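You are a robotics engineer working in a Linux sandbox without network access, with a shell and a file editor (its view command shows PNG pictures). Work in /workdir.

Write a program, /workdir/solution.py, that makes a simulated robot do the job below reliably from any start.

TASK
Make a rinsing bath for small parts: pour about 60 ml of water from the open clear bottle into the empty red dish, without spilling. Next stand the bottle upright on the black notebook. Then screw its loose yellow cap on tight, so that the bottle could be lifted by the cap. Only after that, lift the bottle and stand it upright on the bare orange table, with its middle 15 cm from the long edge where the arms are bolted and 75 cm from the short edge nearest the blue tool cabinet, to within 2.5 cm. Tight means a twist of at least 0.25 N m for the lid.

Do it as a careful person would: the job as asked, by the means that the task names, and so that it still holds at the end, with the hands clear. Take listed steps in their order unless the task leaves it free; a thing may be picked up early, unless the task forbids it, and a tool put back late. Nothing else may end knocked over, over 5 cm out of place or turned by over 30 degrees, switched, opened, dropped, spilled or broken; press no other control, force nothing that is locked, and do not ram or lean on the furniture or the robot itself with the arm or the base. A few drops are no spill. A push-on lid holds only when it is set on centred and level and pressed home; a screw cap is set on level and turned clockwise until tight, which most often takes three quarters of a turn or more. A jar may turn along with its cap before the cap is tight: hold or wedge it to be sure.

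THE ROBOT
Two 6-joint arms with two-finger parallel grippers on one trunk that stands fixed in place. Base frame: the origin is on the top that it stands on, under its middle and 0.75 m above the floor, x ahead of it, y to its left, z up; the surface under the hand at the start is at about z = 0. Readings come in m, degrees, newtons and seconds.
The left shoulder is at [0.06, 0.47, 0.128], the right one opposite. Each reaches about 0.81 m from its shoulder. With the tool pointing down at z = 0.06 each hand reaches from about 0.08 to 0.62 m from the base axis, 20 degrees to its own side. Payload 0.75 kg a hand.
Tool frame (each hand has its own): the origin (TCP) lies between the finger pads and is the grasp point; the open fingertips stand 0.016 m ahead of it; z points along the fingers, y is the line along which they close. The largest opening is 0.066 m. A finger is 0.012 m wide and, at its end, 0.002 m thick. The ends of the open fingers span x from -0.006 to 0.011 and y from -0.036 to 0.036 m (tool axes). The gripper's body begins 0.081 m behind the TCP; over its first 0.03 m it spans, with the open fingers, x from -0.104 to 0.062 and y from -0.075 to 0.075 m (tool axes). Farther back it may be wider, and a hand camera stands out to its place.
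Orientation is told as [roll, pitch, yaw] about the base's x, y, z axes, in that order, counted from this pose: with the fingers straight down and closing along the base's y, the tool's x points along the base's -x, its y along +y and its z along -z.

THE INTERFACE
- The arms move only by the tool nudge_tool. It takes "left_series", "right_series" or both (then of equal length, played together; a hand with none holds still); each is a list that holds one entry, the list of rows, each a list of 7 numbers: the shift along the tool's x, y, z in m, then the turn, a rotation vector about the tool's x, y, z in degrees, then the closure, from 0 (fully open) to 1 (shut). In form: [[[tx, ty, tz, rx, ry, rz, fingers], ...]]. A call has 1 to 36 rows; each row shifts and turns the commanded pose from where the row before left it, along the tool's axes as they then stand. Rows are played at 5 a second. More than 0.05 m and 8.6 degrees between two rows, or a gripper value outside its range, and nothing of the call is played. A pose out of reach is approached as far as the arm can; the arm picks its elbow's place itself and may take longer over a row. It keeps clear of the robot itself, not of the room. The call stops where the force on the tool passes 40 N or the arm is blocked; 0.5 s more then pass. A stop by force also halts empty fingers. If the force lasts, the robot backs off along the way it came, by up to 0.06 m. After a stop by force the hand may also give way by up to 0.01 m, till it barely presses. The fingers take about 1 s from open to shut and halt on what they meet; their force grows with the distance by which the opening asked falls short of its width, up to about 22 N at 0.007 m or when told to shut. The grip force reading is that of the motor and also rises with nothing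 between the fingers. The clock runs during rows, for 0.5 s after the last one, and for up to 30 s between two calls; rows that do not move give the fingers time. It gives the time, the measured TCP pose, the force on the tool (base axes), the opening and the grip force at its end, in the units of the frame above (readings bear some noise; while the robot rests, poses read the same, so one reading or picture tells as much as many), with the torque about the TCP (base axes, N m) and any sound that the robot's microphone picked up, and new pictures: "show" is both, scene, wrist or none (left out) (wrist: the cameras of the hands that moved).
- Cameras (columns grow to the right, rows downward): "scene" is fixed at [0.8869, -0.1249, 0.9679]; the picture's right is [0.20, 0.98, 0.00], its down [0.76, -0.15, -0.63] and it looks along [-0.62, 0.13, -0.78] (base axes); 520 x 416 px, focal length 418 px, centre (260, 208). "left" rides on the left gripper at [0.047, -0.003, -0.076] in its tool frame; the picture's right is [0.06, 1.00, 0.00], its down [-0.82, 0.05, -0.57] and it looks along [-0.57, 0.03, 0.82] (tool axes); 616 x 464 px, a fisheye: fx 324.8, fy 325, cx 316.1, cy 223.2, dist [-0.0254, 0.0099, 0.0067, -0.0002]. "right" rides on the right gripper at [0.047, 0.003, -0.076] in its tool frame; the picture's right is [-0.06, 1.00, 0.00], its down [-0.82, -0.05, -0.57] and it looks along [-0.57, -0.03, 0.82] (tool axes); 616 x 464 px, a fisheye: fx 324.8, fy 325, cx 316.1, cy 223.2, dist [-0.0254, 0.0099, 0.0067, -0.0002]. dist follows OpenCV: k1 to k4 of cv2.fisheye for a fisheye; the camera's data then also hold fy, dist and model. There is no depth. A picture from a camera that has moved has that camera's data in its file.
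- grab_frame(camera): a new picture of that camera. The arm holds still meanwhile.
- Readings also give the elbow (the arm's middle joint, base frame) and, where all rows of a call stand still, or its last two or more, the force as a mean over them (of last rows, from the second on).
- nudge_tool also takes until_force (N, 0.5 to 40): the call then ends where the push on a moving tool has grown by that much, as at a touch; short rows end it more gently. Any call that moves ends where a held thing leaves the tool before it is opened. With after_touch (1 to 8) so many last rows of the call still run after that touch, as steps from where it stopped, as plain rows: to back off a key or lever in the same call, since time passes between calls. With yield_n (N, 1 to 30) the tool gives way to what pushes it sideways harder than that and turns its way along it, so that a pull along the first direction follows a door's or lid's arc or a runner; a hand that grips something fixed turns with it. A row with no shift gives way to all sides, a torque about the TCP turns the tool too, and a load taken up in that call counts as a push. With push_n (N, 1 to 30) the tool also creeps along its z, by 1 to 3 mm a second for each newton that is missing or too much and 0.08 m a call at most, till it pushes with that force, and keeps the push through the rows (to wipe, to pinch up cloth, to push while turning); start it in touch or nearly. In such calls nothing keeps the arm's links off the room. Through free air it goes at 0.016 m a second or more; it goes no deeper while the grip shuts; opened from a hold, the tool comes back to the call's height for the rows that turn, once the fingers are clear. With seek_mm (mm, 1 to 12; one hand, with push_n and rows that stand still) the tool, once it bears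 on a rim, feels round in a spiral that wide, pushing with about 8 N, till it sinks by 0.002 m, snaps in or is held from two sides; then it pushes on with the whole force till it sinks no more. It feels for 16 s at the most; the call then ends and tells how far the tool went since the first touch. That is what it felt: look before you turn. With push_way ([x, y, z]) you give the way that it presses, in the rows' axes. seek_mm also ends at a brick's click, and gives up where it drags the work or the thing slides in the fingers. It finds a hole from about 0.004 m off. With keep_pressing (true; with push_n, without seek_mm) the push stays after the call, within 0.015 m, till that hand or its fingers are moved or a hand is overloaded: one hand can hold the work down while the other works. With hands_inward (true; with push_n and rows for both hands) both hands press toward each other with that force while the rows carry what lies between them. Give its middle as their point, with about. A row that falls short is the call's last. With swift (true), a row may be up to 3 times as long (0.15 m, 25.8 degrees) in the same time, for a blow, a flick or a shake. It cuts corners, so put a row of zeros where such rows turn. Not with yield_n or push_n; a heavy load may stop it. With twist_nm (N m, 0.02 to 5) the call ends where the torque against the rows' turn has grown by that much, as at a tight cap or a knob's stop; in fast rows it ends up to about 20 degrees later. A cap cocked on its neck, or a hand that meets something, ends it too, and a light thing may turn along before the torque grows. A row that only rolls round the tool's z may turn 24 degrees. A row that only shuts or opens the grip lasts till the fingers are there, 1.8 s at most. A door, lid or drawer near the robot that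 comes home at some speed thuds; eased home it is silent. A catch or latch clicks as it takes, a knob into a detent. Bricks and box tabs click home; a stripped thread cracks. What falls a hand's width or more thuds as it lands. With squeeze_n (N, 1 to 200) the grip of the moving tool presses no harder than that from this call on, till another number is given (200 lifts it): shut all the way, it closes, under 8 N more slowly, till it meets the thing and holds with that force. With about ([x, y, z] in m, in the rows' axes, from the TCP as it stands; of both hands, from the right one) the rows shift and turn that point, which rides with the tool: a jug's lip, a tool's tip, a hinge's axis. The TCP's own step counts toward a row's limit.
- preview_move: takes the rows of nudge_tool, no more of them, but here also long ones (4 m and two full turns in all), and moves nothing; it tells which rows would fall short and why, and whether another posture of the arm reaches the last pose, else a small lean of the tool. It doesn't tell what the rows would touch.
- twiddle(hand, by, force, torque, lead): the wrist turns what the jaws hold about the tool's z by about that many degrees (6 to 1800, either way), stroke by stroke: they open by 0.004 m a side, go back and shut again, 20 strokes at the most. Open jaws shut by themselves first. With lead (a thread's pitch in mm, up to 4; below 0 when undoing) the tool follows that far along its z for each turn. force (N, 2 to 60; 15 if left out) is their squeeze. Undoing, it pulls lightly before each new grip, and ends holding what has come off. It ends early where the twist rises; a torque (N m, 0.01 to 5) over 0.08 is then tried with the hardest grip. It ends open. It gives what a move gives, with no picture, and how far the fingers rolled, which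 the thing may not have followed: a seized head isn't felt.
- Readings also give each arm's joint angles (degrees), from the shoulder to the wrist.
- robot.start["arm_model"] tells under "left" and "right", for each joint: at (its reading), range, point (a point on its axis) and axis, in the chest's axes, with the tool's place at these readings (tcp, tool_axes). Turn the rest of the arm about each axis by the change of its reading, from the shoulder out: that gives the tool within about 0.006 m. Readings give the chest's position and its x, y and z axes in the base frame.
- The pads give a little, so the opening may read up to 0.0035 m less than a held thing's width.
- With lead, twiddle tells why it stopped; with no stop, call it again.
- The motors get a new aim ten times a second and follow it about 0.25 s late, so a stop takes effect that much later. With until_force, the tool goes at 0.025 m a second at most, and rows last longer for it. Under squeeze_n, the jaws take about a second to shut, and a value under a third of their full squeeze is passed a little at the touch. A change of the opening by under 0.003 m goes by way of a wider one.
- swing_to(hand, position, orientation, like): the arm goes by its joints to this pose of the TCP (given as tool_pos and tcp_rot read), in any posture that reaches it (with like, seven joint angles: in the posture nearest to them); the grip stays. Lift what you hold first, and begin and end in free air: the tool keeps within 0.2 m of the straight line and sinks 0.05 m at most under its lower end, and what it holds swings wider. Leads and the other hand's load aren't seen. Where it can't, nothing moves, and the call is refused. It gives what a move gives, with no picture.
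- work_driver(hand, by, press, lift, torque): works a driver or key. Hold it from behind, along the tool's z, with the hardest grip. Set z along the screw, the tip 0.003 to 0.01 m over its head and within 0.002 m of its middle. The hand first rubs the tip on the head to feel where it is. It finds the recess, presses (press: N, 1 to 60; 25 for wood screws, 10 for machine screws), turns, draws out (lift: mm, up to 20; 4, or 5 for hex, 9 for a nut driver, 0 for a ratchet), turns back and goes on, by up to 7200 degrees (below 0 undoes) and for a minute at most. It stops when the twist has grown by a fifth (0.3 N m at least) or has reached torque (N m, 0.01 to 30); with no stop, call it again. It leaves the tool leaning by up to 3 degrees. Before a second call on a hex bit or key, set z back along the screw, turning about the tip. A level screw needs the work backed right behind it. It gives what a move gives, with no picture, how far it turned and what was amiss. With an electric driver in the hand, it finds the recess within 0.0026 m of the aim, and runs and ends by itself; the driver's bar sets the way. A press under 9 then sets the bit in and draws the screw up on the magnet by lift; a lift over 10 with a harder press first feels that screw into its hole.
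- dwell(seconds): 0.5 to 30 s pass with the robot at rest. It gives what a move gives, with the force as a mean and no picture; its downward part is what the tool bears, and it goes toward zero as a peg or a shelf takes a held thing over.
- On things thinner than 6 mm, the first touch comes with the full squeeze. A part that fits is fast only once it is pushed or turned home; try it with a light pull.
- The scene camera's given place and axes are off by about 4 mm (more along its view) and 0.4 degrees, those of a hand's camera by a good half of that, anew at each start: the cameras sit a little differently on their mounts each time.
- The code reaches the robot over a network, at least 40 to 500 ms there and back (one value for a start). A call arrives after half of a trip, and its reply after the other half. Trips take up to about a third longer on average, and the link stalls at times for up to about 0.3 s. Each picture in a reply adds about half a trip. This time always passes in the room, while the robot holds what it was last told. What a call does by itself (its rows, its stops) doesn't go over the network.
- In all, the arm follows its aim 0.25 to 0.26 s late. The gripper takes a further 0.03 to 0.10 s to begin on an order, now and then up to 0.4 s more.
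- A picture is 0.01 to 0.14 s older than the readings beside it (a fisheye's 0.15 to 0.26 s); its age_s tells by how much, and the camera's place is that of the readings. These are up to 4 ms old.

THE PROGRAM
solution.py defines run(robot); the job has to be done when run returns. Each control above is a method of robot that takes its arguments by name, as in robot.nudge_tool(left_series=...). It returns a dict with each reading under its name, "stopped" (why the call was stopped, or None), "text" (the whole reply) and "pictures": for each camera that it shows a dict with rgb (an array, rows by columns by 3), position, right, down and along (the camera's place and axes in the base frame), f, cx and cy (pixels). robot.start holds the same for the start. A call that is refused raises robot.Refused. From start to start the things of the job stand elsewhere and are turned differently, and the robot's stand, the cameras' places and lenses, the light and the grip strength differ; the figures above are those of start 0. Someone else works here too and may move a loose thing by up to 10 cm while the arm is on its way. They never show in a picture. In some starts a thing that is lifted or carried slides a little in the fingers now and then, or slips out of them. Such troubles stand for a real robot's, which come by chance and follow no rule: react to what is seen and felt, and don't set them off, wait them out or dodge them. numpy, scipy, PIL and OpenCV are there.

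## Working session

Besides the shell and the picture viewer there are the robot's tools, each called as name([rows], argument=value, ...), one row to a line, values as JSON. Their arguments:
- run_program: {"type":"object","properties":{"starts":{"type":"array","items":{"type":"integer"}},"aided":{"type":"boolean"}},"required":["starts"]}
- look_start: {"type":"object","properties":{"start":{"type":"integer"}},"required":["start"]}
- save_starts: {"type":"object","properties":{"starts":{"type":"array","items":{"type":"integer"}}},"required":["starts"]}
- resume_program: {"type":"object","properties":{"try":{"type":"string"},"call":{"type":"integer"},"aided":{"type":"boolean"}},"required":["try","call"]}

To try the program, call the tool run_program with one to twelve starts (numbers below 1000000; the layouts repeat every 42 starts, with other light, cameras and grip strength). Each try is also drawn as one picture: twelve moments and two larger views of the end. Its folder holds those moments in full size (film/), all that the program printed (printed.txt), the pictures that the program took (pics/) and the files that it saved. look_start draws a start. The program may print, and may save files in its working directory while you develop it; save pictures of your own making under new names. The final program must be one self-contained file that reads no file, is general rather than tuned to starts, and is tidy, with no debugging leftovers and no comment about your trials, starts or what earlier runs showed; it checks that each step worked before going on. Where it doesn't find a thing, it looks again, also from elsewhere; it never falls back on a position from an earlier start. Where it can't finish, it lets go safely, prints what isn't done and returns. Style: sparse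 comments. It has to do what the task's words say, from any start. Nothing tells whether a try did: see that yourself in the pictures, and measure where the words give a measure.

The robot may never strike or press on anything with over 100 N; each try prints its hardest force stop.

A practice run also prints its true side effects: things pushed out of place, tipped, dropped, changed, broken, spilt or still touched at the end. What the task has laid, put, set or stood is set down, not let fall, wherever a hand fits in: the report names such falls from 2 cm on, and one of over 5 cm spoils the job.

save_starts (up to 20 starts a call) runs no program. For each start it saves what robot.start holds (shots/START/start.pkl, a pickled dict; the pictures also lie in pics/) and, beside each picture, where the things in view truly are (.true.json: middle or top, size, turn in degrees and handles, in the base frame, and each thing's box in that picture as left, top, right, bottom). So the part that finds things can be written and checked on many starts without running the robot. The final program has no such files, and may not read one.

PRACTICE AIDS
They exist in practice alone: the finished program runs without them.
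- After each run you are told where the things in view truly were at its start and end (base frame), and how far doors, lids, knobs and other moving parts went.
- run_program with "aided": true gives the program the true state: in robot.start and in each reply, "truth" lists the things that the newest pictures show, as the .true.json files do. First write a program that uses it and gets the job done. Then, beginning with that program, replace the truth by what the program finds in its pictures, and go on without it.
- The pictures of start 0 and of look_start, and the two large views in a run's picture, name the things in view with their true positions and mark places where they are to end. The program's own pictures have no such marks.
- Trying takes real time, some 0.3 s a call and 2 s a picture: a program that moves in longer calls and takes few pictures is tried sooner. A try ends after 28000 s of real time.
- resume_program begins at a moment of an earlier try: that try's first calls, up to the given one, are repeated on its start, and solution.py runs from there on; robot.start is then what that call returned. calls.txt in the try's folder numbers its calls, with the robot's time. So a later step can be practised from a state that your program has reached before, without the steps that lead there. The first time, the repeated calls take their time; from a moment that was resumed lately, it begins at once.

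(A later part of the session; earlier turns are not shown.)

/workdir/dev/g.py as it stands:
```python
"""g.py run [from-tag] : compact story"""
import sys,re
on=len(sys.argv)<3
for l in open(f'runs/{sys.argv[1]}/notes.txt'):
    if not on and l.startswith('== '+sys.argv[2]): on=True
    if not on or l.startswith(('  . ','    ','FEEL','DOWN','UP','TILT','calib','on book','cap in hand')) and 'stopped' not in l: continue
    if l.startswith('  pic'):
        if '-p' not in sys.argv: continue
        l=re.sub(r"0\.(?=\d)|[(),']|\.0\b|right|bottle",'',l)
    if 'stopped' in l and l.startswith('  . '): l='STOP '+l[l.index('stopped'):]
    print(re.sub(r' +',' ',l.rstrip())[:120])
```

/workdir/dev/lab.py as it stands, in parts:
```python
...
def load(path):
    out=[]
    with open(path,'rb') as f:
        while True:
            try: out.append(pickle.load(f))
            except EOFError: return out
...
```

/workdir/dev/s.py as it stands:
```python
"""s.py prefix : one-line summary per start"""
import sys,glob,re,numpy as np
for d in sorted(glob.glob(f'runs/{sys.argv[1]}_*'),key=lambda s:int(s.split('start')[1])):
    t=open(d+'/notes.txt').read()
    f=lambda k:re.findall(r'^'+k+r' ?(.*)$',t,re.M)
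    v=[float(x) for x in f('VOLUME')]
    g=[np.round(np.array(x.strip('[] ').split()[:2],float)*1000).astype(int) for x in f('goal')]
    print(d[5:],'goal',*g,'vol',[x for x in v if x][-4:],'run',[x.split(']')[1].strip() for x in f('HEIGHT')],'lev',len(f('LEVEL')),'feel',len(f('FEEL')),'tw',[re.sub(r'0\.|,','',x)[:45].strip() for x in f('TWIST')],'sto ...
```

run_program(starts=[19,22,23,24,25,26,27,29,30,31,32,34], aided=true)

```text
start 19: the program ran to its end; ended at 598 s after 382 calls; force stops 0; side effects: none; picture: runs/039_start19/film.png
truly, at the start (base frame, m): water bottle middle [0.03, -0.136, 0.107], turned 58.0 degrees; red parts dish middle [0.237, -0.363, 0.023], turned 86.0 degrees; notebook middle [0.408, -0.241, 0.013], turned 69.0 degrees; table front strip top [0.04, 0.2, 0.0], turned -90.0 degrees; front port wheel middle [0.455, 0.426, 0.144], turned to -0.0 degrees (shut 0.0, open 360.0); mouse cord middle [0.387, 0.5, 0.006]; mouse scroll wheel middle [0.366, 0.294, 0.025], turned to 0.0 degrees (shut 0.0, open 360.0); computer mouse middle [0.357, 0.263, 0.019], turned -106.0 degrees; rear port wheel middle [0.404, -0.04, 0.178], turned to -0.0 degrees (shut 0.0, open 360.0); green wire spool middle [0.572, 0.425, 0.056], turned -90.0 degrees; lid middle [0.08, -0.25, 0.007], turned -90.0 degrees; small cutting mat middle [0.49, -0.226, 0.005], turned -89.0 degrees; pliers middle [0.289, -0.628, 0.008], turned -10.0 degrees; pendant reverse key middle [0.306, 0.791, 0.033], slid to -0.0 (shut 0.0, open 0.002)
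truly, at the end (base frame, m): water bottle middle [0.055, -0.197, 0.107], turned -35.0 degrees; red parts dish middle [0.237, -0.363, 0.023], turned 86.0 degrees; notebook middle [0.409, -0.241, 0.013], turned 69.0 degrees; table front strip top [0.04, 0.2, 0.0], turned -90.0 degrees; front port wheel middle [0.455, 0.426, 0.144], turned to -0.0 degrees (shut 0.0, open 360.0); lid middle [0.055, -0.197, 0.21], turned 86.0 degrees; mouse cord middle [0.387, 0.5, 0.006]; rear port wheel middle [0.404, -0.04, 0.178], turned to -0.0 degrees (shut 0.0, open 360.0); computer mouse middle [0.357, 0.263, 0.019], turned -106.0 degrees; green wire spool middle [0.572, 0.425, 0.056], turned -90.0 degrees; small cutting mat middle [0.49, -0.226, 0.005], turned -89.0 degrees; pliers middle [0.289, -0.628, 0.008], turned -10.0 degrees
truly, parts that move: front port wheel turns from 0 (shut) to 360 (open) degrees: -0 at the start, -0 to -0 on the way, -0 at the end; mouse scroll wheel turns from 0 (shut) to 360 (open) degrees: 0 at the start, 0 to 0 on the way, 0 at the end; rear port wheel turns from 0 (shut) to 360 (open) degrees: -0 at the start, -0 to -0 on the way, -0 at the end; pendant reverse key slides from 0 (shut) to 2 (open) mm: -0 at the start, -0 to -0 on the way, -0 at the end; battery isolator knob turns from 0 (shut) to 90 (open) degrees: 90 at the start, 90 to 90 on the way, 90 at the end; red stop button slides from 0 (shut) to 6 (open) mm: 0 at the start, 0 to 0 on the way, 0 at the end
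* take bottle the bottle is not where it was seen
ok 61 -18 0.355

start 22: the program ran to its end; ended at 471 s after 336 calls; force stops 0; side effects: none; picture: runs/039_start22/film.png
truly, at the start (base frame, m): water bottle middle [0.088, -0.109, 0.107], turned -167.0 degrees; red parts dish middle [0.18, -0.308, 0.023], turned -90.0 degrees; notebook middle [0.398, -0.226, 0.013], turned 29.0 degrees; front port wheel middle [0.405, 0.426, 0.144], turned to -0.0 degrees (shut 0.0, open 360.0); rear port wheel middle [0.354, -0.04, 0.178], turned to -0.0 degrees (shut 0.0, open 360.0); mouse cord middle [0.337, 0.5, 0.006]; mouse scroll wheel middle [0.316, 0.294, 0.025], turned to 0.0 degrees (shut 0.0, open 360.0); small cutting mat middle [0.44, -0.226, 0.005], turned -89.0 degrees; computer mouse middle [0.307, 0.263, 0.019], turned -106.0 degrees; lid middle [0.03, -0.25, 0.007], turned -90.0 degrees; pendant reverse key middle [0.256, 0.791, 0.033], slid to -0.0 (shut 0.0, open 0.002); large cutting mat middle [0.575, -0.209, 0.002], turned -89.0 degrees
truly, at the end (base frame, m): water bottle middle [-0.003, -0.193, 0.107], turned 123.0 degrees; red parts dish middle [0.18, -0.307, 0.023], turned -90.0 degrees; notebook middle [0.398, -0.226, 0.013], turned 28.0 degrees; front port wheel middle [0.405, 0.426, 0.144], turned to -0.0 degrees (shut 0.0, open 360.0); rear port wheel middle [0.354, -0.04, 0.178], turned to -0.0 degrees (shut 0.0, open 360.0); lid middle [-0.003, -0.193, 0.21], turned 94.0 degrees; mouse cord middle [0.337, 0.5, 0.006]; mouse scroll wheel middle [0.316, 0.294, 0.025], turned to 0.0 degrees (shut 0.0, open 360.0); small cutting mat middle [0.44, -0.226, 0.005], turned -89.0 degrees; computer mouse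 middle [0.307, 0.263, 0.019], turned -106.0 degrees; large cutting mat middle [0.575, -0.209, 0.002], turned -89.0 degrees
truly, parts that move: front port wheel turns from 0 (shut) to 360 (open) degrees: -0 at the start, -0 to -0 on the way, -0 at the end; rear port wheel turns from 0 (shut) to 360 (open) degrees: -0 at the start, -0 to -0 on the way, -0 at the end; mouse scroll wheel turns from 0 (shut) to 360 (open) degrees: 0 at the start, 0 to 0 on the way, 0 at the end; pendant reverse key slides from 0 (shut) to 2 (open) mm: -0 at the start, -0 to -0 on the way, -0 at the end; red stop button slides from 0 (shut) to 6 (open) mm: 0 at the start, 0 to 0 on the way, 0 at the end; drill chuck turns from 0 (shut) to 360 (open) degrees: -0 at the start, -0 to -0 on the way, -0 at the end; battery isolator knob turns from 0 (shut) to 90 (open) degrees: 90 at the start, 90 to 90 on the way, 90 at the end
* take cap the cap is not where it was seen
* take cap the cap is not where it was seen
ok 58 -18 0.33

start 23: the program ran to its end; ended at 780 s after 617 calls; force stops 0; side effects: none; picture: runs/039_start23/film.png
truly, at the start (base frame, m): water bottle middle [0.079, -0.112, 0.107], turned -24.0 degrees; red parts dish middle [0.209, -0.242, 0.023], turned -99.0 degrees; notebook middle [0.38, -0.31, 0.013], turned -143.0 degrees; table front strip top [-0.01, 0.2, 0.0], turned -90.0 degrees; front port wheel middle [0.405, 0.426, 0.144], turned to -0.0 degrees (shut 0.0, open 360.0); mouse cord middle [0.337, 0.5, 0.006]; mouse scroll wheel middle [0.316, 0.294, 0.025], turned to 0.0 degrees (shut 0.0, open 360.0); computer mouse middle [0.307, 0.263, 0.019], turned -106.0 degrees; pliers middle [0.239, -0.628, 0.008], turned -10.0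 degrees; small cutting mat middle [0.44, -0.226, 0.005], turned -89.0 degrees; marker pen middle [0.22, -0.705, 0.009], turned -6.0 degrees; battery pack middle [0.42, -0.72, 0.024], turned -80.0 degrees; short cross screwdriver middle [0.646, -0.477, 0.017], turned -3.0 degrees; medium flat screwdriver middle [0.659, -0.507, 0.017], turned -3.0 degrees; rear port wheel middle [0.354, -0.04, 0.178], turned to -0.0 degrees (shut 0.0, open 360.0); pendant reverse key middle [0.256, 0.791, 0.033], slid to -0.0 (shut 0.0, open 0.002)
truly, at the end (base frame, m): water bottle middle [0.384, -0.314, 0.125], turned -69.0 degrees; red parts dish middle [0.209, -0.242, 0.023], turned -99.0 degrees; notebook middle [0.38, -0.31, 0.013], turned -143.0 degrees; table front strip top [-0.01, 0.2, 0.0], turned -90.0 degrees; lid middle [-0.044, -0.213, 0.007], turned -64.0 degrees; mouse cord middle [0.337, 0.5, 0.006]; green wire spool middle [0.522, 0.425, 0.056], turned -90.0 degrees; spool half middle [0.481, 0.235, 0.015], turned -90.0 degrees
truly, parts that move: front port wheel turns from 0 (shut) to 360 (open) degrees: -0 at the start, -0 to -0 on the way, -0 at the end; mouse scroll wheel turns from 0 (shut) to 360 (open) degrees: 0 at the start, 0 to 0 on the way, 0 at the end; rear port wheel turns from 0 (shut) to 360 (open) degrees: -0 at the start, -0 to -0 on the way, -0 at the end; pendant reverse key slides from 0 (shut) to 2 (open) mm: -0 at the start, -0 to -0 on the way, -0 at the end
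* take bottle the bottle has slid in the fingers
* on neck the cap is not to be seen in the fingers
* seat cap the bottle is not where it was seen
* seat cap a thing under the hand went out of sight
* seat cap a thing under the hand went out of sight
* recover the arm was stopped on its way
* seat cap the bottle is not where it was seen
Not done: screw the cap on tight; stand the bottle at its place on the table (the bottle is not where it was seen).

start 24: the program ran to its end; ended at 729 s after 402 calls; force stops 0; side effects: none; picture: runs/039_start24/film.png
truly, at the start (base frame, m): water bottle middle [0.045, -0.136, 0.107], turned 118.0 degrees; red parts dish middle [0.23, -0.358, 0.023], turned -90.0 degrees; notebook middle [0.415, -0.378, 0.013], turned -48.0 degrees; table front strip top [0.04, 0.15, 0.0], turned -90.0 degrees; front port wheel middle [0.455, 0.376, 0.144], turned to -0.0 degrees (shut 0.0, open 360.0); mouse cord middle [0.387, 0.45, 0.006]; rear port wheel middle [0.404, -0.09, 0.178], turned to -0.0 degrees (shut 0.0, open 360.0); small cutting mat middle [0.49, -0.276, 0.005], turned -89.0 degrees; mouse scroll wheel middle [0.365, 0.244, 0.025], turned to 0.0 degrees (shut 0.0, open 360.0); green wire spool middle [0.572, 0.375, 0.056], turned -90.0 degrees; pendant reverse key middle [0.306, 0.741, 0.033], slid to -0.0 (shut 0.0, open 0.002); computer mouse middle [0.357, 0.213, 0.019], turned -106.0 degrees; pliers middle [0.289, -0.678, 0.008], turned -10.0 degrees; pendant power knob middle [0.259, 0.764, 0.037], turned to 0.0 degrees (shut 0.0, open 90.0); pendant spin key middle [0.302, 0.77, 0.033], slid to -0.0 (shut 0.0, open 0.002); lid middle [0.08, -0.3, 0.007], turned -90.0 degrees
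truly, at the end (base frame, m): water bottle middle [0.05, -0.247, 0.107], turned 32.0 degrees; red parts dish middle [0.23, -0.357, 0.023], turned -90.0 degrees; notebook middle [0.415, -0.377, 0.013], turned -48.0 degrees; table front strip top [0.04, 0.15, 0.0], turned -90.0 degrees; front port wheel middle [0.455, 0.376, 0.144], turned to -0.0 degrees (shut 0.0, open 360.0); mouse cord middle [0.387, 0.45, 0.006]; lid middle [0.05, -0.247, 0.21], turned 99.0 degrees; rear port wheel middle [0.404, -0.09, 0.178], turned to -0.0 degrees (shut 0.0, open 360.0); small cutting mat middle [0.49, -0.276, 0.005], turned -89.0 degrees; mouse scroll wheel middle [0.365, 0.244, 0.025], turned to 0.0 degrees (shut 0.0, open 360.0); green wire spool middle [0.572, 0.375, 0.056], turned -90.0 degrees; computer mouse middle [0.357, 0.213, 0.019], turned -106.0 degrees; pliers middle [0.289, -0.678, 0.008], turned -10.0 degrees; short cross screwdriver middle [0.696, -0.527, 0.017], turned -3.0 degrees; medium flat screwdriver middle [0.709, -0.557, 0.017], turned -3.0 degrees
truly, parts that move: front port wheel turns from 0 (shut) to 360 (open) degrees: -0 at the start, -0 to -0 on the way, -0 at the end; rear port wheel turns from 0 (shut) to 360 (open) degrees: -0 at the start, -0 to -0 on the way, -0 at the end; mouse scroll wheel turns from 0 (shut) to 360 (open) degrees: 0 at the start, 0 to 0 on the way, 0 at the end; pendant reverse key slides from 0 (shut) to 2 (open) mm: -0 at the start, -0 to -0 on the way, -0 at the end; pendant power knob turns from 0 (shut) to 90 (open) degrees: 0 at the start, 0 to 0 on the way, 0 at the end; pendant spin key slides from 0 (shut) to 2 (open) mm: -0 at the start, -0 to -0 on the way, -0 at the end; pendant forward key slides from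 0 (shut) to 2 (open) mm: -0 at the start, -0 to -0 on the way, -0 at the end
ok 57 -18 0.405

start 25: the program ran to its end; ended at 453 s after 337 calls; force stops 0; side effects: none; picture: runs/039_start25/film.png
truly, at the start (base frame, m): water bottle middle [0.058, -0.171, 0.107], turned 75.0 degrees; red parts dish middle [0.18, -0.308, 0.023], turned -90.0 degrees; notebook middle [0.374, -0.276, 0.013], turned -164.0 degrees; table front strip top [-0.01, 0.2, 0.0], turned -90.0 degrees; front port wheel middle [0.405, 0.426, 0.144], turned to -0.0 degrees (shut 0.0, open 360.0); mouse cord middle [0.337, 0.5, 0.006]; mouse scroll wheel middle [0.316, 0.294, 0.025], turned to 0.0 degrees (shut 0.0, open 360.0); green wire spool middle [0.522, 0.425, 0.056], turned -90.0 degrees; computer mouse middle [0.307, 0.263, 0.019], turned -106.0 degrees; pliers middle [0.239, -0.628, 0.008], turned -10.0 degrees; battery pack middle [0.42, -0.72, 0.024], turned -80.0 degrees; small cutting mat middle [0.44, -0.226, 0.005], turned -89.0 degrees; marker pen middle [0.22, -0.705, 0.009], turned -6.0 degrees; short cross screwdriver middle [0.646, -0.477, 0.017], turned -3.0 degrees; medium flat screwdriver middle [0.659, -0.507, 0.017], turned -3.0 degrees; spool half middle [0.481, 0.235, 0.015], turned -90.0 degrees
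truly, at the end (base frame, m): water bottle middle [-0.002, -0.195, 0.107], turned 27.0 degrees; red parts dish middle [0.18, -0.307, 0.023], turned -90.0 degrees; notebook middle [0.374, -0.276, 0.013], turned -165.0 degrees; table front strip top [-0.01, 0.2, 0.0], turned -90.0 degrees; front port wheel middle [0.405, 0.426, 0.144], turned to -0.0 degrees (shut 0.0, open 360.0); mouse cord middle [0.337, 0.5, 0.006]; green wire spool middle [0.522, 0.425, 0.056], turned -90.0 degrees; mouse scroll wheel middle [0.316, 0.294, 0.025], turned to 0.0 degrees (shut 0.0, open 360.0); computer mouse middle [0.307, 0.263, 0.019], turned -106.0 degrees; pliers middle [0.239, -0.628, 0.008], turned -10.0 degrees; small cutting mat middle [0.44, -0.226, 0.005], turned -89.0 degrees; lid middle [-0.002, -0.195, 0.21], turned 95.0 degrees; short cross screwdriver middle [0.646, -0.477, 0.017], turned -3.0 degrees; battery pack middle [0.42, -0.72, 0.024], turned -80.0 degrees; rear port wheel middle [0.354, -0.04, 0.178], turned to -0.0 degrees (shut 0.0, open 360.0); marker pen middle [0.22, -0.705, 0.009], turned -6.0 degrees
truly, parts that move: front port wheel turns from 0 (shut) to 360 (open) degrees: -0 at the start, -0 to -0 on the way, -0 at the end; mouse scroll wheel turns from 0 (shut) to 360 (open) degrees: 0 at the start, 0 to 0 on the way, 0 at the end; pendant reverse key slides from 0 (shut) to 2 (open) mm: -0 at the start, -0 to -0 on the way, -0 at the end; rear port wheel turns from 0 (shut) to 360 (open) degrees: -0 at the start, -0 to -0 on the way, -0 at the end; battery isolator knob turns from 0 (shut) to 90 (open) degrees: 90 at the start, 90 to 90 on the way, 90 at the end; red stop button slides from 0 (shut) to 6 (open) mm: 0 at the start, 0 to 0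 on the way, 0 at the end
ok 59 -18 0.355

start 26: the program ran to its end; ended at 448 s after 313 calls; force stops 0; side effects: none; picture: runs/039_start26/film.png
truly, at the start (base frame, m): water bottle middle [0.107, -0.104, 0.107], turned -44.0 degrees; red parts dish middle [0.23, -0.358, 0.023], turned -90.0 degrees; notebook middle [0.418, -0.374, 0.013], turned 91.0 degrees; table front strip top [0.04, 0.15, 0.0], turned -90.0 degrees; front port wheel middle [0.455, 0.376, 0.144], turned to -0.0 degrees (shut 0.0, open 360.0); mouse cord middle [0.387, 0.45, 0.006]; rear port wheel middle [0.404, -0.09, 0.178], turned to -0.0 degrees (shut 0.0, open 360.0); small cutting mat middle [0.49, -0.276, 0.005], turned -89.0 degrees; mouse scroll wheel middle [0.365, 0.244, 0.025], turned to 0.0 degrees (shut 0.0, open 360.0); lid middle [0.08, -0.3, 0.007], turned -90.0 degrees; pendant reverse key middle [0.306, 0.741, 0.033], slid to -0.0 (shut 0.0, open 0.002); computer mouse middle [0.357, 0.213, 0.019], turned -106.0 degrees; pendant power knob middle [0.259, 0.764, 0.037], turned to 0.0 degrees (shut 0.0, open 90.0); pendant spin key middle [0.302, 0.77, 0.033], slid to -0.0 (shut 0.0, open 0.002); radio pendant middle [0.327, 0.774, 0.015], turned -82.0 degrees; pliers middle [0.289, -0.678, 0.008], turned -10.0 degrees
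truly, at the end (base frame, m): water bottle middle [0.051, -0.257, 0.107], turned -127.0 degrees; red parts dish middle [0.23, -0.357, 0.023], turned -90.0 degrees; notebook middle [0.418, -0.374, 0.013], turned 90.0 degrees; table front strip top [0.04, 0.15, 0.0], turned -90.0 degrees; front port wheel middle [0.455, 0.376, 0.144], turned to -0.0 degrees (shut 0.0, open 360.0); lid middle [0.051, -0.257, 0.21], turned 96.0 degrees; mouse cord middle [0.387, 0.45, 0.006]; rear port wheel middle [0.404, -0.09, 0.178], turned to -0.0 degrees (shut 0.0, open 360.0); mouse scroll wheel middle [0.365, 0.244, 0.025], turned to 0.0 degrees (shut 0.0, open 360.0); small cutting mat middle [0.49, -0.276, 0.005], turned -89.0 degrees; computer mouse middle [0.357, 0.213, 0.019], turned -106.0 degrees; pliers middle [0.289, -0.678, 0.008], turned -10.0 degrees
truly, parts that move: front port wheel turns from 0 (shut) to 360 (open) degrees: -0 at the start, -0 to -0 on the way, -0 at the end; rear port wheel turns from 0 (shut) to 360 (open) degrees: -0 at the start, -0 to -0 on the way, -0 at the end; mouse scroll wheel turns from 0 (shut) to 360 (open) degrees: 0 at the start, 0 to 0 on the way, 0 at the end; pendant reverse key slides from 0 (shut) to 2 (open) mm: -0 at the start, -0 to -0 on the way, -0 at the end; pendant power knob turns from 0 (shut) to 90 (open) degrees: 0 at the start, 0 to 0 on the way, 0 at the end; pendant spin key slides from 0 (shut) to 2 (open) mm: -0 at the start, -0 to -0 on the way, -0 at the end; pendant forward key slides from 0 (shut) to 2 (open) mm: -0 at the start, -0 to -0 on the way, -0 at the end
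ok 60 -18 0.395

start 27: the program ran to its end; ended at 386 s after 253 calls; force stops 0; side effects: none; picture: runs/039_start27/film.png
truly, at the start (base frame, m): water bottle middle [0.032, -0.217, 0.107], turned 4.0 degrees; red parts dish middle [0.23, -0.357, 0.023], turned -90.0 degrees; notebook middle [0.408, -0.284, 0.013], turned 69.0 degrees; table front strip top [0.04, 0.15, 0.0], turned -90.0 degrees; front port wheel middle [0.455, 0.376, 0.144], turned to -0.0 degrees (shut 0.0, open 360.0); mouse cord middle [0.387, 0.45, 0.006]; mouse scroll wheel middle [0.365, 0.244, 0.025], turned to 0.0 degrees (shut 0.0, open 360.0); pendant reverse key middle [0.306, 0.741, 0.033], slid to -0.0 (shut 0.0, open 0.002); computer mouse middle [0.357, 0.213, 0.019], turned -106.0 degrees; pliers middle [0.29, -0.678, 0.008], turned -10.0 degrees; pendant power knob middle [0.258, 0.764, 0.037], turned to 0.0 degrees (shut 0.0, open 90.0); rear port wheel middle [0.404, -0.09, 0.178], turned to -0.0 degrees (shut 0.0, open 360.0); pendant spin key middle [0.302, 0.77, 0.033], slid to -0.0 (shut 0.0, open 0.002); radio pendant middle [0.327, 0.774, 0.015], turned -82.0 degrees; small cutting mat middle [0.49, -0.276, 0.005], turned -89.0 degrees; lid middle [0.08, -0.3, 0.007], turned -90.0 degrees
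truly, at the end (base frame, m): water bottle middle [0.437, -0.293, 0.125], turned -71.0 degrees; red parts dish middle [0.23, -0.357, 0.023], turned -90.0 degrees; notebook middle [0.408, -0.284, 0.013], turned 69.0 degrees; table front strip top [0.04, 0.15, 0.0], turned -90.0 degrees; front port wheel middle [0.455, 0.376, 0.144], turned to -0.0 degrees (shut 0.0, open 360.0); small cutting mat middle [0.49, -0.276, 0.005], turned -89.0 degrees; rear port wheel middle [0.404, -0.09, 0.178], turned to -0.0 degrees (shut 0.0, open 360.0); mouse cord middle [0.387, 0.45, 0.006]; pliers middle [0.29, -0.678, 0.008], turned -10.0 degrees; lid middle [0.08, -0.3, 0.007], turned -90.0 degrees; large cutting mat middle [0.625, -0.259, 0.002], turned -89.0 degrees; computer mouse middle [0.357, 0.213, 0.019], turned -106.0 degrees; marker pen middle [0.27, -0.755, 0.009], turned -6.0 degrees; battery pack middle [0.47, -0.77, 0.024], turned -80.0 degrees; red wire spool middle [0.617, -0.097, 0.046], turned -90.0 degrees
truly, parts that move: front port wheel turns from 0 (shut) to 360 (open) degrees: -0 at the start, -0 to -0 on the way, -0 at the end; mouse scroll wheel turns from 0 (shut) to 360 (open) degrees: 0 at the start, 0 to 0 on the way, 0 at the end; pendant reverse key slides from 0 (shut) to 2 (open) mm: -0 at the start, -0 to -0 on the way, -0 at the end; pendant power knob turns from 0 (shut) to 90 (open) degrees: 0 at the start, 0 to 0 on the way, 0 at the end; rear port wheel turns from 0 (shut) to 360 (open) degrees: -0 at the start, -0 to -0 on the way, -0 at the end; pendant spin key slides from 0 (shut) to 2 (open) mm: -0 at the start, -0 to -0 on the way, -0 at the end; pendant forward key slides from 0 (shut) to 2 (open) mm: -0 at the start, -0 to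 -0 on the way, -0 at the end; battery isolator knob turns from 0 (shut) to 90 (open) degrees: 90 at the start, 90 to 90 on the way, 90 at the end
* take cap the cap is not where it was seen
* take cap row 1 steps farther than a row can; nothing moved
* take cap row 1 steps farther than a row can; nothing moved
* take cap row 1 steps farther than a row can; nothing moved
* take cap row 1 steps farther than a row can; nothing moved
* take cap row 1 steps farther than a row can; nothing moved
Not done: screw the cap on tight; stand the bottle at its place on the table (row 1 steps farther than a row can; nothing moved).

start 29: the program ran to its end; ended at 441 s after 311 calls; force stops 0; side effects: none; picture: runs/039_start29/film.png
truly, at the start (base frame, m): water bottle middle [0.057, -0.117, 0.107], turned 2.0 degrees; red parts dish middle [0.23, -0.358, 0.023], turned -90.0 degrees; notebook middle [0.403, -0.275, 0.013], turned -74.0 degrees; table front strip top [0.04, 0.15, 0.0], turned -90.0 degrees; front port wheel middle [0.455, 0.376, 0.144], turned to -0.0 degrees (shut 0.0, open 360.0); mouse cord middle [0.387, 0.45, 0.006]; rear port wheel middle [0.404, -0.09, 0.178], turned to -0.0 degrees (shut 0.0, open 360.0); small cutting mat middle [0.49, -0.276, 0.005], turned -89.0 degrees; mouse scroll wheel middle [0.365, 0.244, 0.025], turned to 0.0 degrees (shut 0.0, open 360.0); pendant reverse key middle [0.306, 0.741, 0.033], slid to -0.0 (shut 0.0, open 0.002); lid middle [0.08, -0.3, 0.007], turned -90.0 degrees; computer mouse middle [0.357, 0.213, 0.019], turned -106.0 degrees; pendant power knob middle [0.259, 0.764, 0.037], turned to 0.0 degrees (shut 0.0, open 90.0); pendant spin key middle [0.302, 0.77, 0.033],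 slid to -0.0 (shut 0.0, open 0.002); pliers middle [0.289, -0.678, 0.008], turned -10.0 degrees; radio pendant middle [0.327, 0.774, 0.015], turned -82.0 degrees
truly, at the end (base frame, m): water bottle middle [0.054, -0.257, 0.107], turned -82.0 degrees; red parts dish middle [0.23, -0.357, 0.023], turned -90.0 degrees; notebook middle [0.404, -0.275, 0.013], turned -74.0 degrees; table front strip top [0.04, 0.15, 0.0], turned -90.0 degrees; front port wheel middle [0.455, 0.376, 0.144], turned to -0.0 degrees (shut 0.0, open 360.0); lid middle [0.054, -0.257, 0.21], turned 95.0 degrees; mouse cord middle [0.387, 0.45, 0.006]; rear port wheel middle [0.404, -0.09, 0.178], turned to -0.0 degrees (shut 0.0, open 360.0); small cutting mat middle [0.49, -0.276, 0.005], turned -89.0 degrees; computer mouse middle [0.357, 0.213, 0.019], turned -106.0 degrees; pliers middle [0.289, -0.678, 0.008], turned -10.0 degrees
truly, parts that move: front port wheel turns from 0 (shut) to 360 (open) degrees: -0 at the start, -0 to -0 on the way, -0 at the end; rear port wheel turns from 0 (shut) to 360 (open) degrees: -0 at the start, -0 to -0 on the way, -0 at the end; mouse scroll wheel turns from 0 (shut) to 360 (open) degrees: 0 at the start, 0 to 0 on the way, 0 at the end; pendant reverse key slides from 0 (shut) to 2 (open) mm: -0 at the start, -0 to -0 on the way, -0 at the end; pendant power knob turns from 0 (shut) to 90 (open) degrees: 0 at the start, 0 to 0 on the way, 0 at the end; pendant spin key slides from 0 (shut) to 2 (open) mm: -0 at the start, -0 to -0 on the way, -0 at the end; pendant forward key slides from 0 (shut) to 2 (open) mm: -0 at the start, -0 to -0 on the way, -0 at the end; red stop button slides from 0 (shut) to 6 (open) mm: 0 at the start,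 0 to 0 on the way, 0 at the end
* take cap the cap is not where it was seen
ok 60 -18 0.365

start 30: the program ran to its end; ended at 755 s after 547 calls; force stops 0; side effects: none; picture: runs/039_start30/film.png
truly, at the start (base frame, m): water bottle middle [0.096, -0.1, 0.107], turned -55.0 degrees; red parts dish middle [0.307, -0.329, 0.023], turned -81.0 degrees; notebook middle [0.481, -0.341, 0.013], turned -93.0 degrees; table front strip top [0.04, 0.15, 0.0], turned -90.0 degrees; front port wheel middle [0.455, 0.376, 0.144], turned to -0.0 degrees (shut 0.0, open 360.0); mouse cord middle [0.387, 0.45, 0.006]; pliers middle [0.29, -0.678, 0.008], turned -10.0 degrees; mouse scroll wheel middle [0.365, 0.244, 0.025], turned to 0.0 degrees (shut 0.0, open 360.0); green wire spool middle [0.572, 0.375, 0.056], turned -90.0 degrees; pendant reverse key middle [0.306, 0.741, 0.033], slid to -0.0 (shut 0.0, open 0.002); small cutting mat middle [0.49, -0.276, 0.005], turned -89.0 degrees; computer mouse middle [0.357, 0.213, 0.019], turned -106.0 degrees; pendant power knob middle [0.258, 0.764, 0.037], turned to 0.0 degrees (shut 0.0, open 90.0); rear port wheel middle [0.404, -0.09, 0.178], turned to -0.0 degrees (shut 0.0, open 360.0); pendant spin key middle [0.302, 0.77, 0.033], slid to -0.0 (shut 0.0, open 0.002); marker pen middle [0.27, -0.755, 0.009], turned -6.0 degrees
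truly, at the end (base frame, m): water bottle middle [0.053, -0.249, 0.107], turned -151.0 degrees; red parts dish middle [0.307, -0.329, 0.023], turned -81.0 degrees; notebook middle [0.482, -0.341, 0.013], turned -94.0 degrees; table front strip top [0.04, 0.15, 0.0], turned -90.0 degrees; front port wheel middle [0.455, 0.376, 0.144], turned to -0.0 degrees (shut 0.0, open 360.0); mouse cord middle [0.387, 0.45, 0.006]; lid middle [0.053, -0.249, 0.21], turned 70.0 degrees; mouse scroll wheel middle [0.365, 0.244, 0.025], turned to 0.0 degrees (shut 0.0, open 360.0); green wire spool middle [0.572, 0.375, 0.056], turned -90.0 degrees; pliers middle [0.29, -0.678, 0.008], turned -10.0 degrees; small cutting mat middle [0.49, -0.276, 0.005], turned -89.0 degrees; rear port wheel middle [0.404, -0.09, 0.178], turned to -0.0 degrees (shut 0.0, open 360.0); computer mouse middle [0.357, 0.213, 0.019], turned -106.0 degrees; marker pen middle [0.27, -0.755, 0.009], turned -6.0 degrees
truly, parts that move: front port wheel turns from 0 (shut) to 360 (open) degrees: -0 at the start, -0 to -0 on the way, -0 at the end; mouse scroll wheel turns from 0 (shut) to 360 (open) degrees: 0 at the start, 0 to 0 on the way, 0 at the end; pendant reverse key slides from 0 (shut) to 2 (open) mm: -0 at the start, -0 to -0 on the way, -0 at the end; pendant power knob turns from 0 (shut) to 90 (open) degrees: 0 at the start, 0 to 0 on the way, 0 at the end; rear port wheel turns from 0 (shut) to 360 (open) degrees: -0 at the start, -0 to -0 on the way, -0 at the end; pendant spin key slides from 0 (shut) to 2 (open) mm: -0 at the start, -0 to -0 on the way, -0 at the end; pendant forward key slides from 0 (shut) to 2 (open) mm: -0 at the start, -0 to -0 on the way, -0 at the end; drill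 chuck turns from 0 (shut) to 360 (open) degrees: -0 at the start, -0 to -0 on the way, -0 at the end
* notebook the notebook is not where it was seen
* locate cap the bottle is not at its place
ok 58 -18 0.35

start 31: the program ran to its end; ended at 520 s after 378 calls; force stops 0; side effects: none; picture: runs/039_start31/film.png
truly, at the start (base frame, m): water bottle middle [0.075, -0.12, 0.107], turned 133.0 degrees; red parts dish middle [0.23, -0.358, 0.023], turned -90.0 degrees; notebook middle [0.48, -0.343, 0.013], turned 150.0 degrees; table front strip top [0.04, 0.15, 0.0], turned -90.0 degrees; front port wheel middle [0.455, 0.376, 0.144], turned to -0.0 degrees (shut 0.0, open 360.0); mouse cord middle [0.387, 0.45, 0.006]; rear port wheel middle [0.404, -0.09, 0.178], turned to -0.0 degrees (shut 0.0, open 360.0); mouse scroll wheel middle [0.365, 0.244, 0.025], turned to 0.0 degrees (shut 0.0, open 360.0); pendant reverse key middle [0.306, 0.741, 0.033], slid to -0.0 (shut 0.0, open 0.002); small cutting mat middle [0.49, -0.276, 0.005], turned -89.0 degrees; computer mouse middle [0.357, 0.213, 0.019], turned -106.0 degrees; pliers middle [0.289, -0.678, 0.008], turned -10.0 degrees; pendant power knob middle [0.259, 0.764, 0.037], turned to 0.0 degrees (shut 0.0, open 90.0); lid middle [0.08, -0.3, 0.007], turned -90.0 degrees; pendant spin key middle [0.302, 0.77, 0.033], slid to -0.0 (shut 0.0, open 0.002); radio pendant middle [0.327, 0.774, 0.015], turned -82.0 degrees
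truly, at the end (base frame, m): water bottle middle [0.054, -0.26, 0.107], turned 75.0 degrees; red parts dish middle [0.23, -0.358, 0.023], turned -90.0 degrees; notebook middle [0.48, -0.343, 0.013], turned 150.0 degrees; table front strip top [0.04, 0.15, 0.0], turned -90.0 degrees; front port wheel middle [0.455, 0.376, 0.144], turned to -0.0 degrees (shut 0.0, open 360.0); lid middle [0.054, -0.26, 0.21], turned 100.0 degrees; mouse cord middle [0.387, 0.45, 0.006]; rear port wheel middle [0.404, -0.09, 0.178], turned to -0.0 degrees (shut 0.0, open 360.0); small cutting mat middle [0.49, -0.276, 0.005], turned -89.0 degrees; computer mouse middle [0.357, 0.213, 0.019], turned -106.0 degrees; pliers middle [0.289, -0.678, 0.008], turned -10.0 degrees
truly, parts that move: front port wheel turns from 0 (shut) to 360 (open) degrees: -0 at the start, -0 to -0 on the way, -0 at the end; rear port wheel turns from 0 (shut) to 360 (open) degrees: -0 at the start, -0 to -0 on the way, -0 at the end; mouse scroll wheel turns from 0 (shut) to 360 (open) degrees: 0 at the start, 0 to 0 on the way, 0 at the end; pendant reverse key slides from 0 (shut) to 2 (open) mm: -0 at the start, -0 to -0 on the way, -0 at the end; pendant power knob turns from 0 (shut) to 90 (open) degrees: 0 at the start, 0 to 0 on the way, 0 at the end; pendant spin key slides from 0 (shut) to 2 (open) mm: -0 at the start, -0 to -0 on the way, -0 at the end; drill chuck turns from 0 (shut) to 360 (open) degrees: -0 at the start, -0 to -0 on the way, -0 at the end; battery isolator knob turns from 0 (shut) to 90 (open) degrees: 90 at the start, 90 to 90 on the way, 90 at the end
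* locate bottle the bottle is not well on the notebook
ok 59 -18 0.345

start 32: the program ran to its end; ended at 582 s after 358 calls; force stops 0; side effects: none; picture: runs/039_start32/film.png
truly, at the start (base frame, m): water bottle middle [0.072, -0.136, 0.107], turned -141.0 degrees; red parts dish middle [0.18, -0.307, 0.023], turned -90.0 degrees; notebook middle [0.419, -0.362, 0.013], turned -85.0 degrees; table front strip top [-0.01, 0.2, 0.0], turned -90.0 degrees; front port wheel middle [0.405, 0.426, 0.144], turned to -0.0 degrees (shut 0.0, open 360.0); mouse cord middle [0.337, 0.5, 0.006]; mouse scroll wheel middle [0.315, 0.294, 0.025], turned to 0.0 degrees (shut 0.0, open 360.0); green wire spool middle [0.522, 0.425, 0.056], turned -90.0 degrees; computer mouse middle [0.307, 0.263, 0.019], turned -106.0 degrees; short cross screwdriver middle [0.646, -0.477, 0.017], turned -3.0 degrees; pliers middle [0.24, -0.628, 0.008], turned -10.0 degrees; small cutting mat middle [0.44, -0.226, 0.005], turned -89.0 degrees; medium flat screwdriver middle [0.66, -0.507, 0.017], turned -3.0 degrees; battery pack middle [0.42, -0.72, 0.024], turned -80.0 degrees; marker pen middle [0.22, -0.705, 0.009], turned -6.0 degrees; rear port wheel middle [0.354, -0.04, 0.178], turned to -0.0 degrees (shut 0.0, open 360.0)
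truly, at the end (base frame, m): water bottle middle [0.0, -0.199, 0.107], turned 128.0 degrees; red parts dish middle [0.18, -0.307, 0.023], turned -90.0 degrees; notebook middle [0.42, -0.361, 0.013], turned -86.0 degrees; table front strip top [-0.01, 0.2, 0.0], turned -90.0 degrees; front port wheel middle [0.405, 0.426, 0.144], turned to -0.0 degrees (shut 0.0, open 360.0); mouse cord middle [0.337, 0.5, 0.006]; green wire spool middle [0.522, 0.425, 0.056], turned -90.0 degrees; computer mouse middle [0.307, 0.263, 0.019], turned -106.0 degrees; short cross screwdriver middle [0.646, -0.477, 0.017], turned -3.0 degrees; medium flat screwdriver middle [0.66, -0.507, 0.017], turned -2.0 degrees; small cutting mat middle [0.44, -0.226, 0.005], turned -89.0 degrees; pliers middle [0.24, -0.628, 0.008], turned -10.0 degrees; battery pack middle [0.42, -0.72, 0.024], turned -80.0 degrees; rear port wheel middle [0.354, -0.04, 0.178], turned to -0.0 degrees (shut 0.0, open 360.0); marker pen middle [0.22, -0.705, 0.009], turned -6.0 degrees; spool half middle [0.481, 0.235, 0.015], turned -90.0 degrees
truly, parts that move: front port wheel turns from 0 (shut) to 360 (open) degrees: -0 at the start, -0 to -0 on the way, -0 at the end; mouse scroll wheel turns from 0 (shut) to 360 (open) degrees: 0 at the start, 0 to 0 on the way, 0 at the end; rear port wheel turns from 0 (shut) to 360 (open) degrees: -0 at the start, -0 to -0 on the way, -0 at the end; pendant reverse key slides from 0 (shut) to 2 (open) mm: -0 at the start, -0 to -0 on the way, -0 at the end; red stop button slides from 0 (shut) to 6 (open) mm: 0 at the start, 0 to 0 on the way, 0 at the end; drill chuck turns from 0 (shut) to 360 (open) degrees: -0 at the start, -0 to -0 on the way, -0 at the end;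 battery isolator knob turns from 0 (shut) to 90 (open) degrees: 90 at the start, 90 to 90 on the way, 90 at the end
* locate cap the bottle is not at its place
ok 64 -18 0.36

start 34: the program ran to its end; ended at 534 s after 289 calls; force stops 0; side effects: none; picture: runs/039_start34/film.png
truly, at the start (base frame, m): water bottle middle [0.106, -0.176, 0.107], turned 170.0 degrees; red parts dish middle [0.245, -0.39, 0.023], turned -90.0 degrees; notebook middle [0.413, -0.283, 0.013], turned -130.0 degrees; table front strip top [0.04, 0.15, 0.0], turned -90.0 degrees; front port wheel middle [0.455, 0.376, 0.144], turned to -0.0 degrees (shut 0.0, open 360.0); rear port wheel middle [0.404, -0.09, 0.178], turned to -0.0 degrees (shut 0.0, open 360.0); mouse cord middle [0.387, 0.45, 0.006]; lid middle [0.08, -0.3, 0.007], turned -90.0 degrees; mouse scroll wheel middle [0.365, 0.244, 0.025], turned to 0.0 degrees (shut 0.0, open 360.0); small cutting mat middle [0.49, -0.276, 0.005], turned -89.0 degrees; pendant reverse key middle [0.306, 0.741, 0.033], slid to -0.0 (shut 0.0, open 0.002); computer mouse middle [0.357, 0.213, 0.019], turned -106.0 degrees; pendant power knob middle [0.259, 0.764, 0.037], turned to 0.0 degrees (shut 0.0, open 90.0); pendant spin key middle [0.302, 0.77, 0.033], slid to -0.0 (shut 0.0, open 0.002); radio pendant middle [0.327, 0.774, 0.015], turned -82.0 degrees
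truly, at the end (base frame, m): water bottle middle [0.049, -0.252, 0.107], turned 91.0 degrees; red parts dish middle [0.245, -0.39, 0.023], turned -90.0 degrees; notebook middle [0.414, -0.282, 0.013], turned -131.0 degrees; table front strip top [0.04, 0.15, 0.0], turned -90.0 degrees; front port wheel middle [0.455, 0.376, 0.144], turned to -0.0 degrees (shut 0.0, open 360.0); lid middle [0.049, -0.252, 0.21], turned 97.0 degrees; rear port wheel middle [0.404, -0.09, 0.178], turned to -0.0 degrees (shut 0.0, open 360.0); mouse cord middle [0.387, 0.45, 0.006]; small cutting mat middle [0.49, -0.276, 0.005], turned -89.0 degrees; computer mouse middle [0.357, 0.213, 0.019], turned -106.0 degrees
truly, parts that move: front port wheel turns from 0 (shut) to 360 (open) degrees: -0 at the start, -0 to -0 on the way, -0 at the end; rear port wheel turns from 0 (shut) to 360 (open) degrees: -0 at the start, -0 to -0 on the way, -0 at the end; mouse scroll wheel turns from 0 (shut) to 360 (open) degrees: 0 at the start, 0 to 0 on the way, 0 at the end; pendant reverse key slides from 0 (shut) to 2 (open) mm: -0 at the start, -0 to -0 on the way, -0 at the end; pendant power knob turns from 0 (shut) to 90 (open) degrees: 0 at the start, 0 to 0 on the way, 0 at the end; pendant spin key slides from 0 (shut) to 2 (open) mm: -0 at the start, -0 to -0 on the way, -0 at the end; pendant forward key slides from 0 (shut) to 2 (open) mm: -0 at the start, -0 to -0 on the way, -0 at the end; battery isolator knob turns from 0 (shut) to 90 (open) degrees: 90 at the start, 90 to 90 on the way, 90 at the end
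ok 64 -18 0.4
```

```bash
cd /workdir; python dev/s.py 039; python dev/g.py 039_start27 "take cap" -p | head -20; grep -A22 "^== take cap" runs/039_start27/notes.txt | head -40 | tr -s ' ' | cut -c1-210
```

```text
039_start19 goal [  49 -201] vol [34.9, 39.9, 61.2] run ['3.5 0.16'] lev 0 feel 14 tw ['-18 [36 31 38 33]'] stops 0
039_start22 goal [   7 -198] vol [34.2, 51.1, 58.0] run ['3.4 0.2'] lev 0 feel 15 tw ['-18 [31 34 32 34]'] stops 0
039_start23 goal [  -8 -197] vol [22.2, 52.0, 60.1] run [] lev 0 feel 0 tw [] stops 2
039_start24 goal [  44 -250] vol [19.9, 48.1, 57.4] run ['2.2 0.08'] lev 1 feel 57 tw ['-18 [27 41 39 42]'] stops 0
039_start25 goal [   7 -202] vol [17.8, 49.3, 58.8] run ['3.4 0.18'] lev 1 feel 14 tw ['-18 [38 33 3 34]'] stops 0
039_start26 goal [  55 -250] vol [25.2, 47.7, 60.1] run ['3.8 0.11'] lev 1 feel 5 tw ['-18 [37 33 4 39]'] stops 0
039_start27 goal [  43 -256] vol [22.0, 56.0, 61.4] run [] lev 0 feel 0 tw [] stops 0
039_start29 goal [  49 -255] vol [18.0, 40.9, 53.1, 60.0] run ['3.5 0.12'] lev 0 feel 18 tw ['-18 [35 36 37 35]'] stops 0
039_start30 goal [  62 -254] vol [27.1, 50.1, 57.9] run ['4.4 0.12'] lev 2 feel 53 tw ['-18 [3 25 35 35]'] stops 0
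039_start31 goal [  51 -255] vol [17.5, 45.4, 59.1] run ['2.0 0.01'] lev 0 feel 8 tw ['-18 [33 31 34 35]'] stops 0
039_start32 goal [ -11 -202] vol [47.5, 63.8] run ['2.8 0.06'] lev 0 feel 20 tw ['-18 [29 36 36 36]'] stops 0
039_start34 goal [  49 -251] vol [20.8, 50.2, 53.2, 63.8] run ['3.8 0.07'] lev 0 feel 13 tw ['-18 [31 39 37 43]'] stops 0
== take cap
 pic 38 [437 -293 125] -71 0 lid [08 -3 007] -90 0
FAILED the cap is not where it was seen
 pic 39 [437 -293 125] -71 0 lid [08 -3 007] -90 0
== recover
== locate notebook
 pic 40 [437 -293 125] -71 0 lid [08 -3 007] -90 0
== locate bottle
 pic 41 [437 -293 125] -71 0 lid [08 -3 007] -90 0
== locate cap
 pic 42 [437 -293 125] -71 0 lid [08 -3 007] -90 0
== take cap
 pic 43 [437 -293 125] -71 0 lid [08 -3 007] -90 0
 pic 44 [437 -293 125] -71 0 lid [08 -3 007] -90 0
FAILED row 1 steps farther than a row can; nothing moved
 pic 45 [437 -293 125] -71 0 lid [08 -3 007] -90 0
== recover
== locate notebook
 pic 46 [437 -293 125] -71 0 lid [08 -3 007] -90 0
 pic 47 [437 -293 125] -71 0 lid [08 -3 007] -90 0
== take cap
 . 11 r t 223.6 p [ 0.0711 -0.3053 0.07 ] e [0.9 0.6 0. ] [-0. 0. 0.3] q [ 86.2 -29.3 149.7 0.9 59.4 -3.2] F [-2.1, -1.5, 6.9] Tz 0.01 S [0 0 0] lag [-0.27 0.26 -0.17 0.87 0.09 -0.4 ] w 0.066 0.1 
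 pic 38 right ('bottle', [0.437, -0.293, 0.125], -71.0, 0) ('lid', [0.08, -0.3, 0.007], -90.0, 0)
 cap search [ 0.078 -0.3017 0. ] 0.1
 cap [ 0.0784 -0.3002 0. ] 1.0 0.49
FAILED the cap is not where it was seen
 pic 39 right ('bottle', [0.437, -0.293, 0.125], -71.0, 0) ('lid', [0.08, -0.3, 0.007], -90.0, 0)
== recover
 . 4 r t 225.1 p [ 0.0715 -0.3088 0.0919] e [0.4 4.1 8.1] [ 1.4 -0.1 0.4] q [ 85.9 -31.7 146.5 1. 66.4 -3.4] F [-1.5, 3.1, -10.0] Tz -0.02 S [0 0 0] lag [ 0.07 -0.93 -1.14 0.79 0.84 -0.13] w 0.066 0.1 
 . 8 r t 227.2 p [ 0.0688 -0.3068 0.2969] e [3.2 2.2 3.1] [ 0.3 -0.1 0.3] q [ 86.9 -34.8 108.2 1. 106.6 -2.5] F [1.7, -6.4, -8.3] Tz -0.05 S [0 0 0] lag [-0.92 0.5 -0.92 0.77 0.29 -1.03] w 0.066 0.1 
== locate notebook
 . 11 r t 230.1 p [ 0.3182 -0.3269 0.331 ] e [ 7.2 -3. -1. ] [-0.2 -0.5 -0.6] q [ 28.8 -13.9 85.9 1.3 100.4 -3.3] F [-7.8, -4.2, -6.9] Tz 0.03 S [0 0 0] lag [-0.88 0.71 -0.43 0.52 -0.45 -0.2 ] w 0.066 0.2 
 pic 40 right ('bottle', [0.437, -0.293, 0.125], -71.0, 0) ('lid', [0.08, -0.3, 0.007], -90.0, 0)
 book search [ 0.4128 -0.2837 0.019 ] 72 0.24
 book [ 0.4141 -0.2787 0.019 0. 0. 68.6673] 1.0 0.54
== locate bottle
 . 5 r t 231.9 p [ 0.3325 -0.3408 0.3254] e [ 0.2 -4. 4.6] [-0.2 -1.3 -0.3] q [ 25. -32.8 109.7 1.6 65. -3.5] F [8.3, 3.1, 9.1] Tz 0.08 S [0 0 0] lag [-0.28 -0.65 -0.03 0.25 -0.28 -0.06] w 0.066 0.1 
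 pic 41 right ('bottle', [0.437, -0.293, 0.125], -71.0, 0) ('lid', [0.08, -0.3, 0.007], -90.0, 0)
 ring search [ 0.441 -0.2952 0.2225] 0.08
 ring [ 0.4416 -0.2943 0.2225] 0.6 1.0
on book [-0.0045 -0.0313 -0. ]
on book [-0.0045 -0.0313 -0. ]
== locate cap
--
== take cap
 . 11 r t 237.9 p [ 0.0686 -0.3107 0.0717] e [ 0.7 1.2 -1.7] [-0.2 -0.1 0.4] q [ 86.9 -31.1 150.4 1.1 60.2 -3.3] F [-1.9, -1.4, 6.4] Tz -0.07 S [0 0 0] lag [-0.06 0.81 -0.13 0.75 -0.31 -0.28] w 0.066 0.0 
 pic 43 right ('bottle', [0.437, -0.293, 0.125], -71.0, 0) ('lid', [0.08, -0.3, 0.007], -90.0, 0)
 cap search [ 0.0783 -0.3005 0. ] 0.09
 cap [ 0.0785 -0.3001 0. ] 1.0 0.62
 . 9 r t 240.4 p [ 0.0693 -0.3107 0.0687] e [-0. 1.2 1.3] [0.1 0. 0.3] q [ 86.7 -30.4 150.7 1. 59.6 66.5] F [1.3, -4.0, 5.2] Tz 0.03 S [0 0 0] lag [ 0.09 0.14 -0.38 0.84 0.34 -0.07] w 0.066 0.1 
 pic 44 right ('bottle', [0.437, -0.293, 0.125], -71.0, 0) ('lid', [0.08, -0.3, 0.007], -90.0, 0)
 cap [ 0.0782 -0.2992 0.0019] 1.0 1.0
 . 18 r t 244.2 p [ 0.0694 -0.3111 0.0682] e [-0.1 1.6 1.8] [ 0.1 -0. 21.4] q [ 86.6 -30.5 150.8 1. 59.5 -52.5] F [-2.5, -5.8, 0.8] Tz -0.05 S [0 0 0] lag [ 0.18 0.18 -0.49 0.8 0.41 -21.06] w 0.066 0.0 right ha
FAILED row 1 steps farther than a row can; nothing moved
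 pic 45 right ('bottle', [0.437, -0.293, 0.125], -71.0, 0) ('lid', [0.08, -0.3, 0.007], -90.0, 0)
== recover
 . 4 r t 245.7 p [ 0.0686 -0.3122 0.0928] e [0.7 2.7 7.2] [ 1.3 0.1 21.4] q [ 86.9 -32.7 146.9 1. 66.9 -52.2] F [1.9, 4.0, -9.3] Tz -0.02 S [0 0 0] lag [ 0.03 -0.99 -1.31 0.76 1.12 -42.61] w 0.066 0.0 
 . 16 r t 249.4 p [ 0.0675 -0.3098 0.2957] e [1.8 0.3 4.3] [-0.1 -0.1 20.9] q [ 87.2 -35.6 109. 1.1 106.3 17.6] F [0.4, -6.4, -9.4] Tz 0.04 S [0 0 0] lag [ -0.31 0.56 -1.57 0.69 1.2 -42.47] w 0.066 0.0 
== locate notebook
 . 11 r t 252.2 p [ 0.2435 -0.4905 0.3298] e [ 80.5 163.2 0.2] [ 3.3 0. 20.7] q [ -4.9 -33.9 101.5 -0.5 104.5 -17. ] F [-6.3, 1.2, -8.7] Tz -0.02 S [0 0 0] lag [ 33.41 20.43 -15.95 2.28 -4.86 -7.81] w 0.066 0.1
```

```bash
cd /workdir; grep -h "right ha" runs/039_start27/notes.txt | head -3 | sed 's/.* w 0/w 0/' | cut -c1-700; echo; grep -h "right ha\|left ha" runs/03[3-9]*/notes.txt | sed 's/.* w [0-9.]* [0-9.-]* *//' | sed 's/[0-9.]\+/N/g' | cut -c1-200 | sort | uniq -c | sort -rn | head -20; cat shots/0/start.pkl > /dev/null; python - <<'EOF'
import pickle
s=pickle.load(open('/workdir/shots/0/start.pkl','rb')); print(s['arm_model']['right']['range'])
EOF
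```

```text
w 0.066 0.0  right hand out of reach, approached as far as the arm can: row 16 (row 16: the arm would meet the robot's body; short by 0.0 m and 5.0 degrees)
w 0.066 0.1  right hand out of reach, approached as far as the arm can: row 4 (row 4: joint 5 at its end (1 is at the shoulder); short by 0.009 m and 2.0 degrees)
w 0.066 0.1  right hand out of reach, approached as far as the arm can: row 1 (row 1: joint 5 at its end (1 is at the shoulder); short by 0.018 m and 4.0 degrees)

     22 stopped in row N (right hand): the force on the tool passed its limit at N N (the readings are from after the stop); the commanded pose is now the measured one stopped in row N (right hand): the force
     15 TWIST -N N stopped in row N (right hand): the force on the tool passed
      5 stopped in row N (right hand): the torque grew by the amount asked; the commanded pose is now the measured one stopped in row N (right hand): the torque grew by the amount asked; the commanded pose is
      4 right hand out of reach, approached as far as the arm can: row N (row N: joint N at its end (N is at the shoulder); short by N m and N degrees)
      4 FAILED the dish is not to be seen from the left hand
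      3 TWIST -N N stopped in row N (right hand): the torque grew by the amoun
      2 X trig N qN -N Tz -N lag N F [-N  N -N] stopped in row N (right hand): the torque grew by
      2 TWIST N [] stopped in row N (right hand): the force on the tool passed 
      2 TWIST -N [] stopped in row N (right hand): the force on the tool passed 
      1 stopped in row N (right hand): the held thing left the tool; the commanded pose is now the measured one heard: thud stopped in row N (right hand): the held thing left the tool; the commanded pose is n
      1 right hand out of reach, approached as far as the arm can: row N (row N: the arm would meet the robot's body; short by N m and N degrees)
      1 X turned p [ N  -N  N ] q [N  N N  N N -N] F [N N N] T [-N  N -N] tau [-N -N -N  N  N  N] stopped in row N (right hand): the force on the tool passed its limit 
      1 TWIST N N stopped in row N (right hand): the force on the tool passed
      1 TWIST -N [N, N] stopped in row N (right hand): the force on the tool passed 
[[-175.0, 175.0], [-104.0, 70.0], [0.0, 0.0], [2.0, 178.0], [-175.0, 175.0], [-105.0, 126.0], [-175.0, 175.0]]
```

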